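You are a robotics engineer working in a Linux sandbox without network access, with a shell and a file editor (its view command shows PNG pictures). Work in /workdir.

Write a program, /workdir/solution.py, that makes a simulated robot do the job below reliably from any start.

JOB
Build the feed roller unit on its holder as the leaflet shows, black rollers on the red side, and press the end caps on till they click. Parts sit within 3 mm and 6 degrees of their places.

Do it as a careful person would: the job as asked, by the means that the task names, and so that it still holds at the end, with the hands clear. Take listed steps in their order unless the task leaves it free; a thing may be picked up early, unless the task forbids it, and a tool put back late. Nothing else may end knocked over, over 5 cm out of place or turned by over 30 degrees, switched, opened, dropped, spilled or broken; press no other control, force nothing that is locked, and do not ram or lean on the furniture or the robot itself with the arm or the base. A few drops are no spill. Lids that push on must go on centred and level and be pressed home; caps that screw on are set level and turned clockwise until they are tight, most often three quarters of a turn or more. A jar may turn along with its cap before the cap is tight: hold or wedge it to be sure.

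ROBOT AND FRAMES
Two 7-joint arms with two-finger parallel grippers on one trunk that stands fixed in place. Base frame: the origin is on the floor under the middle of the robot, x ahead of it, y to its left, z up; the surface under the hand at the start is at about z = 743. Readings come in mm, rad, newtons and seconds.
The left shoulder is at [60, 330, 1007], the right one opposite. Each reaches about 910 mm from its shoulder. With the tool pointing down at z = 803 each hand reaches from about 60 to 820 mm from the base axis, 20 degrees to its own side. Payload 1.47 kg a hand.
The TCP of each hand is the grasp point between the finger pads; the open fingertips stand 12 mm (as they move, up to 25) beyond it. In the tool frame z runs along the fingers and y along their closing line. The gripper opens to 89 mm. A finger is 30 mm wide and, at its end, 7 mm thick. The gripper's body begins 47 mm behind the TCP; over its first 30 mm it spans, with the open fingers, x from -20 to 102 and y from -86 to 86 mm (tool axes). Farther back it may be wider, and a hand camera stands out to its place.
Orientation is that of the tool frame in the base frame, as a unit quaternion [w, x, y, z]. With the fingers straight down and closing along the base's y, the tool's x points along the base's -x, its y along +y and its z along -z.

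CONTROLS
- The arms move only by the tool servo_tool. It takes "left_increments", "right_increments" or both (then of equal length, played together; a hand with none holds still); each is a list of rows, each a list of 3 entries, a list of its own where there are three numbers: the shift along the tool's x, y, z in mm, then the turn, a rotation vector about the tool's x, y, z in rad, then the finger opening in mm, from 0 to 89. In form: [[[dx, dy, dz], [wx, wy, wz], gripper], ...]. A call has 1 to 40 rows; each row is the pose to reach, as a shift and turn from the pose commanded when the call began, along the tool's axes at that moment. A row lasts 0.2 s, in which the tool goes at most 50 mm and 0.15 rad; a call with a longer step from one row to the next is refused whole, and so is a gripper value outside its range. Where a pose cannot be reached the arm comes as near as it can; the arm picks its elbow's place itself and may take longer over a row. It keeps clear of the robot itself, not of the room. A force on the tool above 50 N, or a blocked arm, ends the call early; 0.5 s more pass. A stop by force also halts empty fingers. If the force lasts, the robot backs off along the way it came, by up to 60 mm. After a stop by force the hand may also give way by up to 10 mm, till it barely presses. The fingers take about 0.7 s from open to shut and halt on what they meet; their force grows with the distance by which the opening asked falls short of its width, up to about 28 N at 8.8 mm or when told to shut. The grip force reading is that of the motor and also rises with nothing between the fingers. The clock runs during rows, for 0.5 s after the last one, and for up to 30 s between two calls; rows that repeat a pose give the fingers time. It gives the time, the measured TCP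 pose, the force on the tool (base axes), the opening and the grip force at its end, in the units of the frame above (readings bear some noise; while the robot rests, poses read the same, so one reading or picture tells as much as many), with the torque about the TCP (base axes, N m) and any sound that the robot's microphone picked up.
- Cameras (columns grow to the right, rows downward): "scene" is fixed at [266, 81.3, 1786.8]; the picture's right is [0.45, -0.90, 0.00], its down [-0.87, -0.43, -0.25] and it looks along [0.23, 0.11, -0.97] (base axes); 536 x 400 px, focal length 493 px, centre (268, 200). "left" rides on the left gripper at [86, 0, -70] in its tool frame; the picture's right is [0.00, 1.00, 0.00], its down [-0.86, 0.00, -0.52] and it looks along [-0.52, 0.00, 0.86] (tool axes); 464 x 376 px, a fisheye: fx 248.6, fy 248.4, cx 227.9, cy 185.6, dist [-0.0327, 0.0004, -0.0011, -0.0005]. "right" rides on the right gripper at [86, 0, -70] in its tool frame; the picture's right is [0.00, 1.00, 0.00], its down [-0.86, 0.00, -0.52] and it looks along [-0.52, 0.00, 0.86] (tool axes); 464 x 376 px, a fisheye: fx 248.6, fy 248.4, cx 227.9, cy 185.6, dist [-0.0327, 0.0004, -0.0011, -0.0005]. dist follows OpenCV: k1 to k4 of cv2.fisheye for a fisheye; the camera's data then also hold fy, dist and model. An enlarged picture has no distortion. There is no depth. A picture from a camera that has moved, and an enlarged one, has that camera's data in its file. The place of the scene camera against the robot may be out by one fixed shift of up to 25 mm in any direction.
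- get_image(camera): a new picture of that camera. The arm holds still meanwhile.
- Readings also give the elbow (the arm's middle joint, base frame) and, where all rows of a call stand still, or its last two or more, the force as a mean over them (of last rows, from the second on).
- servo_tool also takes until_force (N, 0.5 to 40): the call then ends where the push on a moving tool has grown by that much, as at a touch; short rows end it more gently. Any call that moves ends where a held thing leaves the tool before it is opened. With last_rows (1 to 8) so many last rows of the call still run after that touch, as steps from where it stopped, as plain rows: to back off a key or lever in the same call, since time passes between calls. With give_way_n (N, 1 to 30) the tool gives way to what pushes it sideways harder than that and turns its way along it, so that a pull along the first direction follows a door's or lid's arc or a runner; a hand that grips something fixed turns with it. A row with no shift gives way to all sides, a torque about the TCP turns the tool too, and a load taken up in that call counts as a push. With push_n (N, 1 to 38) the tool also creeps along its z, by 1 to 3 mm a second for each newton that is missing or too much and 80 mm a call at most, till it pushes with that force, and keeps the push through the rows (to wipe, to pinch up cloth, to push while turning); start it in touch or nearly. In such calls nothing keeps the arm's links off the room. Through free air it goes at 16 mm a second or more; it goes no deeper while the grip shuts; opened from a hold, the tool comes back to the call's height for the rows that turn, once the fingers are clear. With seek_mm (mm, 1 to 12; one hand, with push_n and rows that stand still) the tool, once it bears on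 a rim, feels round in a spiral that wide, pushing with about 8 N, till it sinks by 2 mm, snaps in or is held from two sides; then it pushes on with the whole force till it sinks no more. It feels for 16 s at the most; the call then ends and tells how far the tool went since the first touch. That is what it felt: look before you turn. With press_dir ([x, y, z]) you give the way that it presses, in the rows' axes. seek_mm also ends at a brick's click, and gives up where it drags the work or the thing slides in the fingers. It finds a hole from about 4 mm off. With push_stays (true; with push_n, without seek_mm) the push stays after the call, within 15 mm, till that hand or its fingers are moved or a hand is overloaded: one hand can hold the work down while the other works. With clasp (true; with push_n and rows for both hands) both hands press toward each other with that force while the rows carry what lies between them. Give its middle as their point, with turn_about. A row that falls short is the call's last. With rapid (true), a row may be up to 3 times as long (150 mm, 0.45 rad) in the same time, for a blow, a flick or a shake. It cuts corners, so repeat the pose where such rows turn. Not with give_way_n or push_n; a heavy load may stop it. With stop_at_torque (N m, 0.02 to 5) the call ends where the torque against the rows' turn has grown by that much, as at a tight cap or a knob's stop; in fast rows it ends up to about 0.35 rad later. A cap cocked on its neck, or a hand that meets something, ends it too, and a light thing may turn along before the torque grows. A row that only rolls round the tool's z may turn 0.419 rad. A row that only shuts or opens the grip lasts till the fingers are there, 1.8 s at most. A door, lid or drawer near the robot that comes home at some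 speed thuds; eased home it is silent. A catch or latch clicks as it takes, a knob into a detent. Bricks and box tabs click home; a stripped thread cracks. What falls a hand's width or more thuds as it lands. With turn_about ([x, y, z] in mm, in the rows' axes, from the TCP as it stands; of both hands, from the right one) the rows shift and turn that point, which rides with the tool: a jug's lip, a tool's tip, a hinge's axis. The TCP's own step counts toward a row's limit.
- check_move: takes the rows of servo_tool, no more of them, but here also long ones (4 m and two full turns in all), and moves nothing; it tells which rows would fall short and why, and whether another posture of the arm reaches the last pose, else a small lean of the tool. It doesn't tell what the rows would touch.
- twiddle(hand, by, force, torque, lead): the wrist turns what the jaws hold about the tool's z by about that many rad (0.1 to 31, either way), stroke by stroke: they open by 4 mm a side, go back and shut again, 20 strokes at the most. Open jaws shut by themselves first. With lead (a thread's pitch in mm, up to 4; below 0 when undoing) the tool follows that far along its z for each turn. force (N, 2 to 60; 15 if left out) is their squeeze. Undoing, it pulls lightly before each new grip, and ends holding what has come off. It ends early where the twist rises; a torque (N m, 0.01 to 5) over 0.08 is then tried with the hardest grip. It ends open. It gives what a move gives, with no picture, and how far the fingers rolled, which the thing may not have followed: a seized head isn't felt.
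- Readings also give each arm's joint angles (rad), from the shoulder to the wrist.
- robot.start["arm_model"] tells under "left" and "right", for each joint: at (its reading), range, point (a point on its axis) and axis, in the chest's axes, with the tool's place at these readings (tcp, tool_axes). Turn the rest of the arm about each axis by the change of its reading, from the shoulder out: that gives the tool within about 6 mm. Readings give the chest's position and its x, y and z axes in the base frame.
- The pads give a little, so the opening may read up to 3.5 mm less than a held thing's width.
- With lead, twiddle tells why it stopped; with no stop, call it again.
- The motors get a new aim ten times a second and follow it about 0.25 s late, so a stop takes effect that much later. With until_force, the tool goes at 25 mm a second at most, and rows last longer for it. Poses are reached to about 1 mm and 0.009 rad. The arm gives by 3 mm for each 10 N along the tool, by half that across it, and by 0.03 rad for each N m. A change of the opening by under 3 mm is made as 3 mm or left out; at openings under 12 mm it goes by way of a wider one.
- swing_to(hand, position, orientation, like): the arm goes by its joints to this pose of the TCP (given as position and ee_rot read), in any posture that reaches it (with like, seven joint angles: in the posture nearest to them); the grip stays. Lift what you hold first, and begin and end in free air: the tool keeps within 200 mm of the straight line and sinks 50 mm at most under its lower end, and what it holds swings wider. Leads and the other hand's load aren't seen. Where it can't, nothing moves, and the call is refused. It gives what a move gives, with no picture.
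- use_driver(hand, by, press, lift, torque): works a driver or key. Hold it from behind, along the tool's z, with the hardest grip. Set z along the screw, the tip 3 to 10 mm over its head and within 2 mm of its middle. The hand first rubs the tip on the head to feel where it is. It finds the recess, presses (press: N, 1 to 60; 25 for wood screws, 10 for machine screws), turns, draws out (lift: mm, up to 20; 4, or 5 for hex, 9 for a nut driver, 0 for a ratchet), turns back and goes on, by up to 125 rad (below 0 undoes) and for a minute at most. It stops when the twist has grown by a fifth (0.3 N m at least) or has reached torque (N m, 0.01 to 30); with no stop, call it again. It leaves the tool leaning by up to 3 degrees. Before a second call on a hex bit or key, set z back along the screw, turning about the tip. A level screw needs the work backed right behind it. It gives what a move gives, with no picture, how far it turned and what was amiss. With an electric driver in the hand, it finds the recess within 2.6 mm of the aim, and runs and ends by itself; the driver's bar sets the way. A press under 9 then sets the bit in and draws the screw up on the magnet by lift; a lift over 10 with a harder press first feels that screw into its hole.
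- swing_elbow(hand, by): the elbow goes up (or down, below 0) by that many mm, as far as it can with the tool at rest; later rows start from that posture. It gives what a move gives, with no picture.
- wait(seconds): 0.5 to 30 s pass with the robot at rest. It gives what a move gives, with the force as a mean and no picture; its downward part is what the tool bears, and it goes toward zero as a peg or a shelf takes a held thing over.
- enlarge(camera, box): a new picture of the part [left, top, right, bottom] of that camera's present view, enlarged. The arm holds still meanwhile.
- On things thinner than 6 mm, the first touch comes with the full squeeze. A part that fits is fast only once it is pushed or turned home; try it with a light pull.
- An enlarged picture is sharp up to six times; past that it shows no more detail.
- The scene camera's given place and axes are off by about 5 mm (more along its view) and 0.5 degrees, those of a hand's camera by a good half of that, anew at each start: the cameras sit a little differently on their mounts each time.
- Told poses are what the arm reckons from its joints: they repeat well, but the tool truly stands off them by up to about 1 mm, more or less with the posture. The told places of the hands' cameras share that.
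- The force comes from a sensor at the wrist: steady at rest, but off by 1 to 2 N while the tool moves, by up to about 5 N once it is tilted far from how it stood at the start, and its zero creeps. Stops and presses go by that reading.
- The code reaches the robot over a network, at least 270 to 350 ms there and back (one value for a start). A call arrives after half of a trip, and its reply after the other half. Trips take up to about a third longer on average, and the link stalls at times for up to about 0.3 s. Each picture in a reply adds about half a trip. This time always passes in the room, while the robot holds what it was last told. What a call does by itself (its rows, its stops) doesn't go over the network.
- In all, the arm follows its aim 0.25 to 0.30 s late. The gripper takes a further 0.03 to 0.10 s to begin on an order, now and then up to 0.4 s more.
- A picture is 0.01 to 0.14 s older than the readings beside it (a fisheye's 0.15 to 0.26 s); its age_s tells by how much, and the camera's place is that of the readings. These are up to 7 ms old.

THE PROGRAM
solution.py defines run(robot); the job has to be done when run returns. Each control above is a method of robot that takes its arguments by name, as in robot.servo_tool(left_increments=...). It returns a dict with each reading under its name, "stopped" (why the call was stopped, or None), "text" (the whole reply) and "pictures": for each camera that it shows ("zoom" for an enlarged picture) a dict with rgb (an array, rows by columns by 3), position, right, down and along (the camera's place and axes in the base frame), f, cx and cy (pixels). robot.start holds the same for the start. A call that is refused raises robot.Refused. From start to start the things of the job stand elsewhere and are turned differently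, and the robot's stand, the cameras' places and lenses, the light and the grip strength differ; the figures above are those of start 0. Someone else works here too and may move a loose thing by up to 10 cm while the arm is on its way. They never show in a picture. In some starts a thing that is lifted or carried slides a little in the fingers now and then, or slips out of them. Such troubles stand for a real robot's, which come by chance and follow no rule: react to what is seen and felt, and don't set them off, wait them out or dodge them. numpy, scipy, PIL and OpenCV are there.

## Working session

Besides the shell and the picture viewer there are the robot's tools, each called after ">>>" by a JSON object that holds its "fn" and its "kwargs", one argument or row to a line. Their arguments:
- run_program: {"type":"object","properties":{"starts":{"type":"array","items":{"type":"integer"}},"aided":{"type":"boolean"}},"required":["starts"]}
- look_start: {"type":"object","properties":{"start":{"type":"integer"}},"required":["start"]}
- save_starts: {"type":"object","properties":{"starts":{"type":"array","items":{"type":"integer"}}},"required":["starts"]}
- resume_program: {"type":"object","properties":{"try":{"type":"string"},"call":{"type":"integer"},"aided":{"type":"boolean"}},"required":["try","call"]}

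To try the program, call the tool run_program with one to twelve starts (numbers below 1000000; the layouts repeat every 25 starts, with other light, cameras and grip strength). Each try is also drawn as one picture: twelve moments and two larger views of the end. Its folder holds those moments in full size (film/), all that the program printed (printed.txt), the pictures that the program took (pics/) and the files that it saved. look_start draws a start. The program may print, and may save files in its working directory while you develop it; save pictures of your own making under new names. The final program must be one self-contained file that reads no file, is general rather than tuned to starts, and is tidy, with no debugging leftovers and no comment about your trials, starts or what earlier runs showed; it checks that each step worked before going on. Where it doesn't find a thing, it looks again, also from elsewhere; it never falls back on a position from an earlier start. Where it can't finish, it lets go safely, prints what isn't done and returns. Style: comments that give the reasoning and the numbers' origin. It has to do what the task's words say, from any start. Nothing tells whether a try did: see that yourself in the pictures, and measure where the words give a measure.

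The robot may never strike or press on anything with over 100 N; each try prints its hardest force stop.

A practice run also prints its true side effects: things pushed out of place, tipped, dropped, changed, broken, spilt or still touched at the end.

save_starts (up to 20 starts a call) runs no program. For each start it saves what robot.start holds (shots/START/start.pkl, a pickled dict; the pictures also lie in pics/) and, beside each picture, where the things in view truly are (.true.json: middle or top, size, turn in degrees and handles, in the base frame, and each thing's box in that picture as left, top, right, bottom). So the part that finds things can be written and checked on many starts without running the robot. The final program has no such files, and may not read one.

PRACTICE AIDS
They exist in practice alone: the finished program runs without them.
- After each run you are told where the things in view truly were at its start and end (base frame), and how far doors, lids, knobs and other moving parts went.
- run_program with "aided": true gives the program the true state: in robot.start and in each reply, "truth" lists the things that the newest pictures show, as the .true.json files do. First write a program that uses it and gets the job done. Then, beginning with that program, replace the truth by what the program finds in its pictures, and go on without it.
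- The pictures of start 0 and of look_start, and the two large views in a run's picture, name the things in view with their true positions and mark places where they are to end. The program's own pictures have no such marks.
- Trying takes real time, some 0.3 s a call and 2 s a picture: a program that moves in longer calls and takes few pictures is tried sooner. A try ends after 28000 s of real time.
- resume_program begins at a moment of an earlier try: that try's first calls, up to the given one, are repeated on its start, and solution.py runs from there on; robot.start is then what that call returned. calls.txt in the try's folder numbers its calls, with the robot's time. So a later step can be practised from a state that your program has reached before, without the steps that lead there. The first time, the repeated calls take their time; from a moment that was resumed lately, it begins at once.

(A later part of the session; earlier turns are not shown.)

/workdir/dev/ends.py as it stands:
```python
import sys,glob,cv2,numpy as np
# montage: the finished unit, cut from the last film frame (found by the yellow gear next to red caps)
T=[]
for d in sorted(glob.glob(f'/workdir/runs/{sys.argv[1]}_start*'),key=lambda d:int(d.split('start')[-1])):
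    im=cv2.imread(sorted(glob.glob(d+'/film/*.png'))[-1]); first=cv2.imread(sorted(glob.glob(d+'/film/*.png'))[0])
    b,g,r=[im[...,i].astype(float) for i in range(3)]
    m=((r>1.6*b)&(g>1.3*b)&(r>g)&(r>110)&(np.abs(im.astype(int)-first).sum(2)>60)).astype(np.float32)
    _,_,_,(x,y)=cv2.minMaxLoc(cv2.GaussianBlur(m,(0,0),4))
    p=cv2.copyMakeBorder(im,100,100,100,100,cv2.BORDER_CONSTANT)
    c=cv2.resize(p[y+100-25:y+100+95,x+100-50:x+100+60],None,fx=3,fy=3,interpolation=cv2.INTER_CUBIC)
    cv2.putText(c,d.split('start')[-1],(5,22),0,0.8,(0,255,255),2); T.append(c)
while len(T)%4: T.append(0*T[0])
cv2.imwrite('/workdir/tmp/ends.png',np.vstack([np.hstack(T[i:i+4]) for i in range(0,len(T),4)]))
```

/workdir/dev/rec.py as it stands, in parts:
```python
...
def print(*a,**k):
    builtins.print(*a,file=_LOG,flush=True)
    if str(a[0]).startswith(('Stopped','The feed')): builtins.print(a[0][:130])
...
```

```bash
cd /workdir && cmp solution.py tmp/final_027.py && cd dev && sed -i 's/(g>1.3\*b)&(r>g)/(g>1.3*b)\&(r>g)\&(g>0.6*r)/' ends.py && python3 ends.py 032 && cd .. && python3 - <<'E'
import itertools
for s in (300,305,310,311):
    L=[l.split() for l in open(f'runs/032_start{s}/calls.txt') if l[0].isdigit()]
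    out=[]
    for k,g in itertools.groupby(L[72:],key=lambda l:l[3]):
        g=list(g); c={'servo_tool':'s','enlarge':'e','get_image':'G','swing_to':'W'}[k]
        out.append(f'{c}{len(g)}'+(f'@{g[0][0]}' if c=='e' and len(g)>3 else ''))
    print(s,' '.join(out)); print()
E
```

```text
300 s2 e3 s1 e1 s1 e1 s5 e2 s8 e1 s2 e1 s1 e1 s5 e2 s8 e1 s2 e1 s1 e1 s5 e4@129 s7 e1 s1 e1 s1 e1 s5 e3 s7 e1 s1 e1 s1 e1 s7 e5@172 s1 e1 s1 e1 s5 e3 s7 e1 s1 W1 s1 e1 s1 e1 s5 e3 s7 e1 s1 e1 s1 e1 s5 e3 s7 e1 s1 e1 s1 e1 s5 e3 s7 e1 s1 e1 s1 e1 s5 e3 s7 W1 s1 e1 s1 e1 s1 e1 s5 e3 s8 e1 s2 e1 s1 e1 s5 e3 s8 e1 s1 W1 s1 e1 s1 e1 s5 e3 s8 W1 s1 e1 s1 e1 s1 e1 s5 e3 s8 e1 s1 e1 s1 e1 s5 e2 s7 e1 s2 e1 s1 e1 s5 e2 s7 e1 s2 e1 s1 e1 s5 e4@419 s8 W1 s1 e1 s1 e1 s1 e1 s5 e3 s8 e1 s2 e1 s1 e1 s5 e3 s8 W1 s1 e1 s2 e1 s1 e1 s5 e3 s7 W1 s1 e1 s13 e1 s1 e1 s5 e3 s7 W1 s1 e1 s11

305 s1 e4@74 s1 e4@79 s2 e4@85 s1 e4@90 s1 e4@95 s1 e4@100 s2 e4@106 s1 e4@111 s1 e1 s1 W1 s1 e3 s2 e3 s2 e1 s1 e1 s1 e1 s6 e1 s5 e1 s1 e1 s5 e2 s8 W1 s1 e1 s2 e1 s1 e1 s5 e2 s8 e1 s2 e1 s1 e1 s5 e4@199 s7 e1 s1 e1 s1 e1 s6 e5@221 s1 e1 s1 e1 s5 e3 s7 e1 s1 W1 s1 e1 s1 e1 s5 e3 s7 e1 s1 e1 s1 e1 s5 e3 s7 e1 s1 W1 s1 e1 s1 e1 s5 e3 s7 e1 s1 e1 s1 e1 s5 e3 s7 e1 s1 e1 s1 e1 s5 e3 s7 e1 s1 e1 s1 e1 s5 e1 s1 e3 s8 e1 s1 W1 s1 e1 s1 e1 s5 e3 s8 e1 s1 e1 s1 e1 s5 e3 s8 e1 s1 e1 s1 e1 s5 e3 s8 e1 s1 e1 s1 e1 s5 e2 s7 e1 s1 e1 s1 e1 s5 e2 s7 e1 s1 e1 s1 e1 s5 e4@485 s8 e1 s1 e1 s1 e1 s5 e3 s8 e1 s1 W1 s1 e1 s1 e1 s5 e3 s8 e1 s1 e1 s1 e1 s5 e3 s7 e1 s1 W1 s10 e1 s1 e1 s5 e3 s7 e1 s11

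310 e1 s2 e3 s2 e1 s2 e1 s1 e1 s5 e1 s5 e1 s1 e1 s5 e2 s8 e1 s2 e1 s1 e1 s5 e2 s8 e1 s2 e1 s1 e1 s5 e4@148 s7 e1 s1 e1 s1 e1 s5 e3 s7 e1 s1 e1 s1 e1 s5 e3 s7 e1 s2 e1 s1 e1 s5 e3 s7 e1 s1 W1 s1 e1 s1 e1 s5 e3 s7 e1 s1 e1 s1 e1 s5 e1 s1 e3 s7 e1 s1 e1 s1 e1 s5 e3 s7 e1 s2 e1 s1 e1 s5 e3 s8 e1 s2 e1 s1 e1 s5 e3 s8 e1 s1 e1 s1 e1 s5 e3 s8 e1 s1 W1 s1 e1 s1 e1 s5 e3 s8 e1 s1 W1 s1 e1 s1 e1 s5 e2 s7 e1 s1 e1 s1 e1 s5 e1 s1 e1 s1 e1 s6 e3 s2 e3 s1 e9@423 s1 e1 s7 e2 s7 W1 s1 e1 s2 e1 s1 e1 s5 e4@463 s8 e1 s1 e1 s1 e1 s5 e3 s8 e1 s1 W1 s2 e1 s1 e1 s5 e3 s8 e1 s1 e1 s1 e1 s5 e3 s7 e1 s1 W1 s12 e1 s1 e1 s5 e3 s7 e1 s13

311 e1 G1 s1 e1 s1 e3 s2 e3 s2 e1 s1 e1 s1 e1 s5 e1 s5 e1 s1 e1 s5 e2 s8 e1 s1 e1 s1 e1 s5 e2 s8 e1 s1 e1 s1 e1 s5 e4@152 s7 e1 s1 e1 s1 e1 s7 e6@175 s1 e1 s1 e1 s1 e1 s1 e1 s5 e3 s7 e1 s1 W1 s1 e1 s1 e1 s5 e3 s7 e1 s1 W1 s2 e1 s1 e1 s5 e3 s7 e1 s1 e1 s1 e1 s5 e3 s7 e1 s1 e1 s1 e1 s5 e3 s7 e1 s1 W1 s2 e1 s1 e1 s5 e3 s7 e1 s1 e1 s1 e1 s5 e3 s8 e1 s1 e1 s1 e1 s5 e3 s8 e1 s1 e1 s1 e1 s1 e1 s5 e1 s5 e1 s1 e1 s5 e3 s8 e1 s1 e1 s1 e7@395 s1 e1 s1 e1 s5 e3 s8 e1 s1 e1 s1 e1 s5 e2 s7 e1 s1 e1 s1 e1 s5 e2 s7 e1 s1 e1 s1 e1 s5 e4@470 s8 e1 s1 W1 s1 e1 s1 e1 s7 e5@496 s2 e1 s1 e1 s5 e3 s8 e1 s1 W1 s1 e1 s1 e1 s7 e5@536 s1 e1 s1 e1 s5 e3 s8 e1 s1 e1 s1 e1 s5 e3 s7 e1 s1 W1 s11 e1 s1 e1 s5 e3 s7 e1 s11
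```

View /workdir/tmp/ends.png

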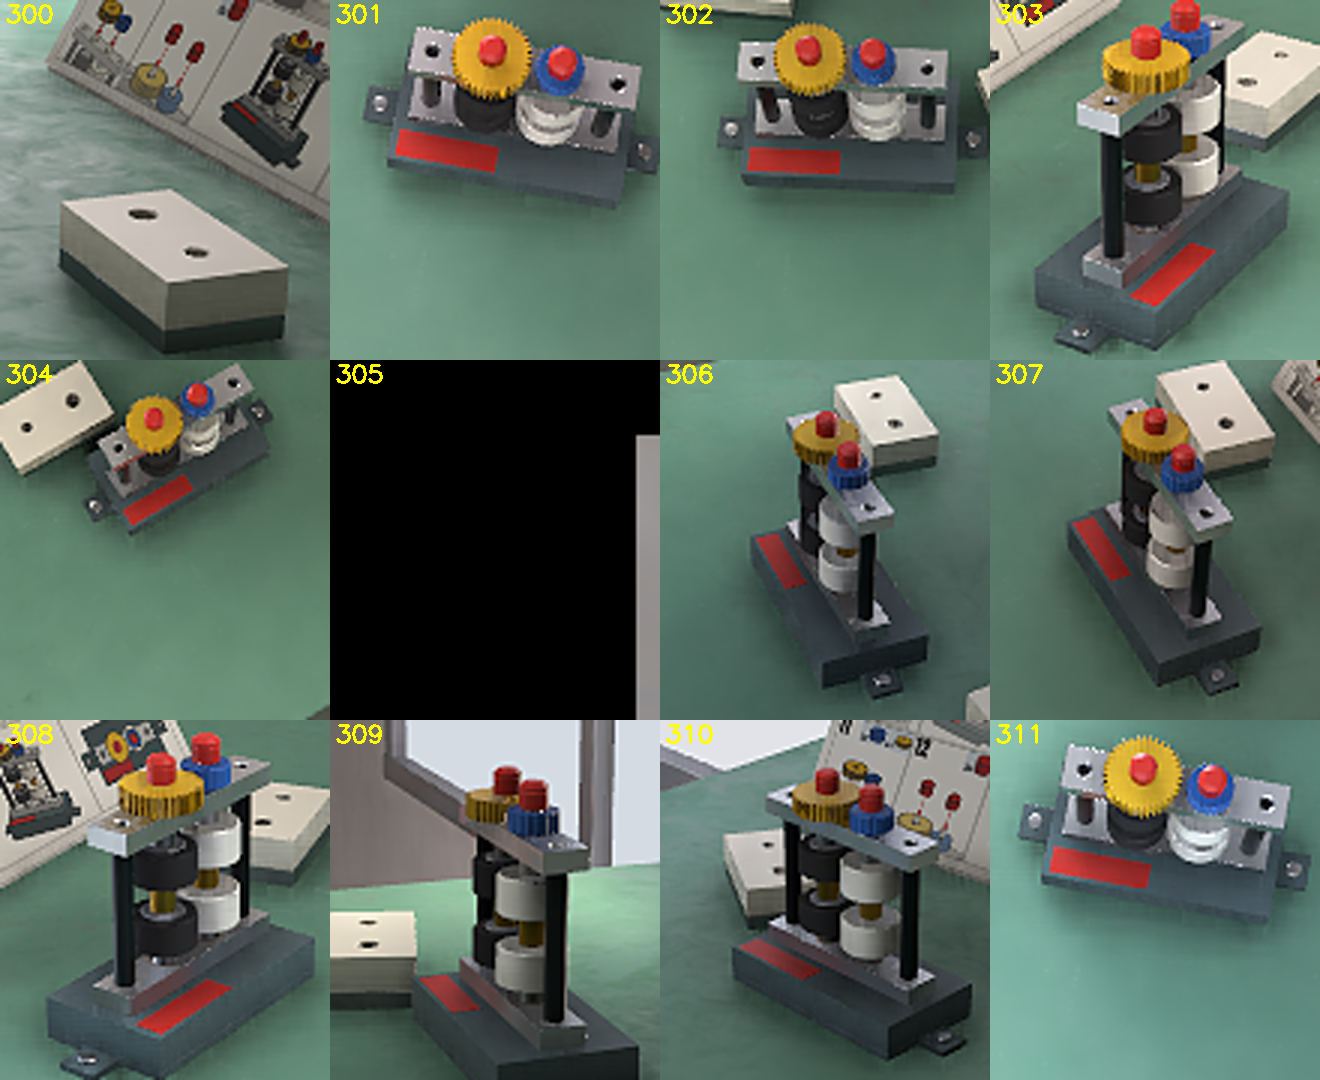

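```bash
cd /workdir/dev && python3 - <<'E'
import glob,cv2,json,numpy as np
rows=[]
for s,n in ((300,172),(305,221)):
    d=f'/workdir/runs/032_start{s}'
    L=[l.split() for l in open(d+'/calls.txt') if l[0].isdigit()]
    P=[p for p in sorted(glob.glob(d+'/pics/*.png')) if '/000_' not in p]
    pc=[int(l[0]) for l in L if l[3] in('enlarge','get_image')]; i=pc.index(n)
    print(s,[(pc[j],json.load(open(P[j][:-3]+'json'))['position']) for j in (i-2,i-1,i+5,i+6)])
    a=cv2.resize(cv2.imread(sorted(glob.glob(d+'/film/*.png'))[-1]),(512,320))
    rows.append(np.hstack([a]+[cv2.resize(cv2.imread(P[j]),(320,320)) for j in (-1,i-1,i+6)]))
cv2.imwrite('/workdir/tmp/ends2.png',np.vstack(rows))
E
```

```text
300 [(162, [582.2, -195.9, 974.7]), (164, [583.8, -196.5, 874.4]), (178, [619.9, -181.4, 975.5]), (180, [620.5, -181.8, 875.9])]
305 [(212, [666.9, -355.7, 961.2]), (214, [666.5, -356.5, 861.7]), (227, [781.8, -480.0, 960.1]), (229, [782.2, -480.5, 861.2])]
```

View /workdir/tmp/ends2.png

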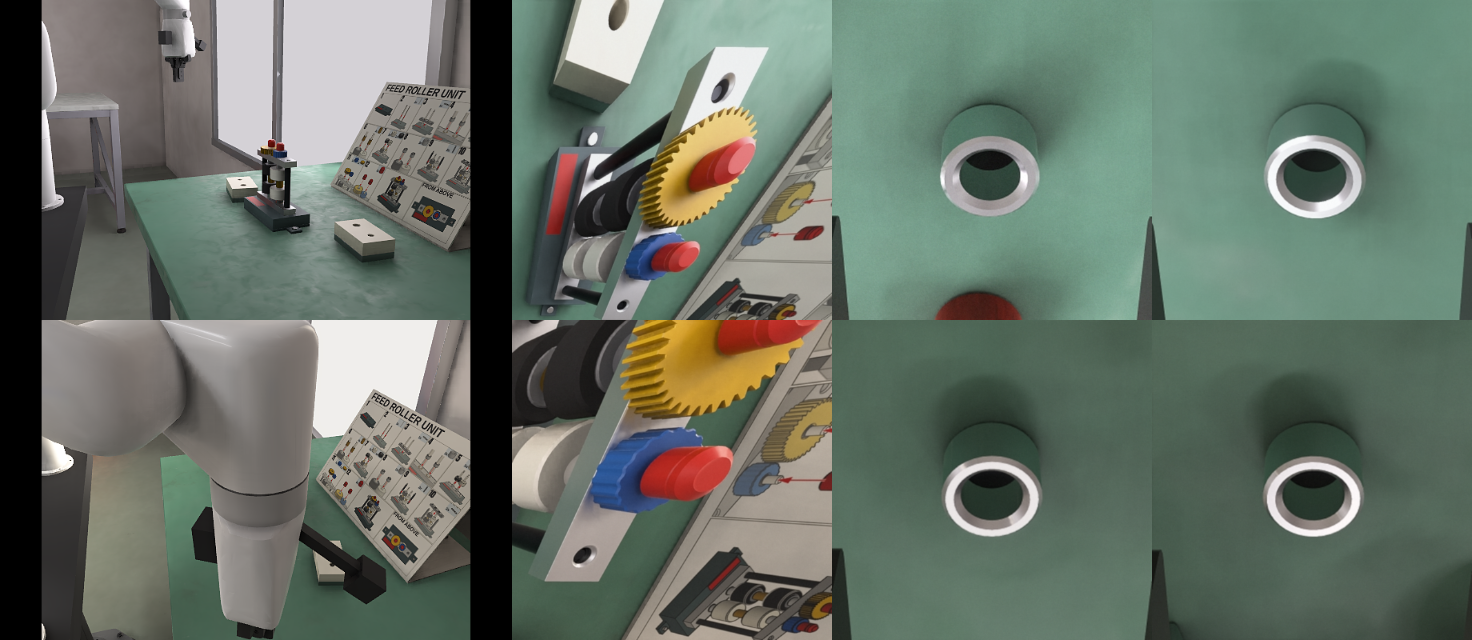

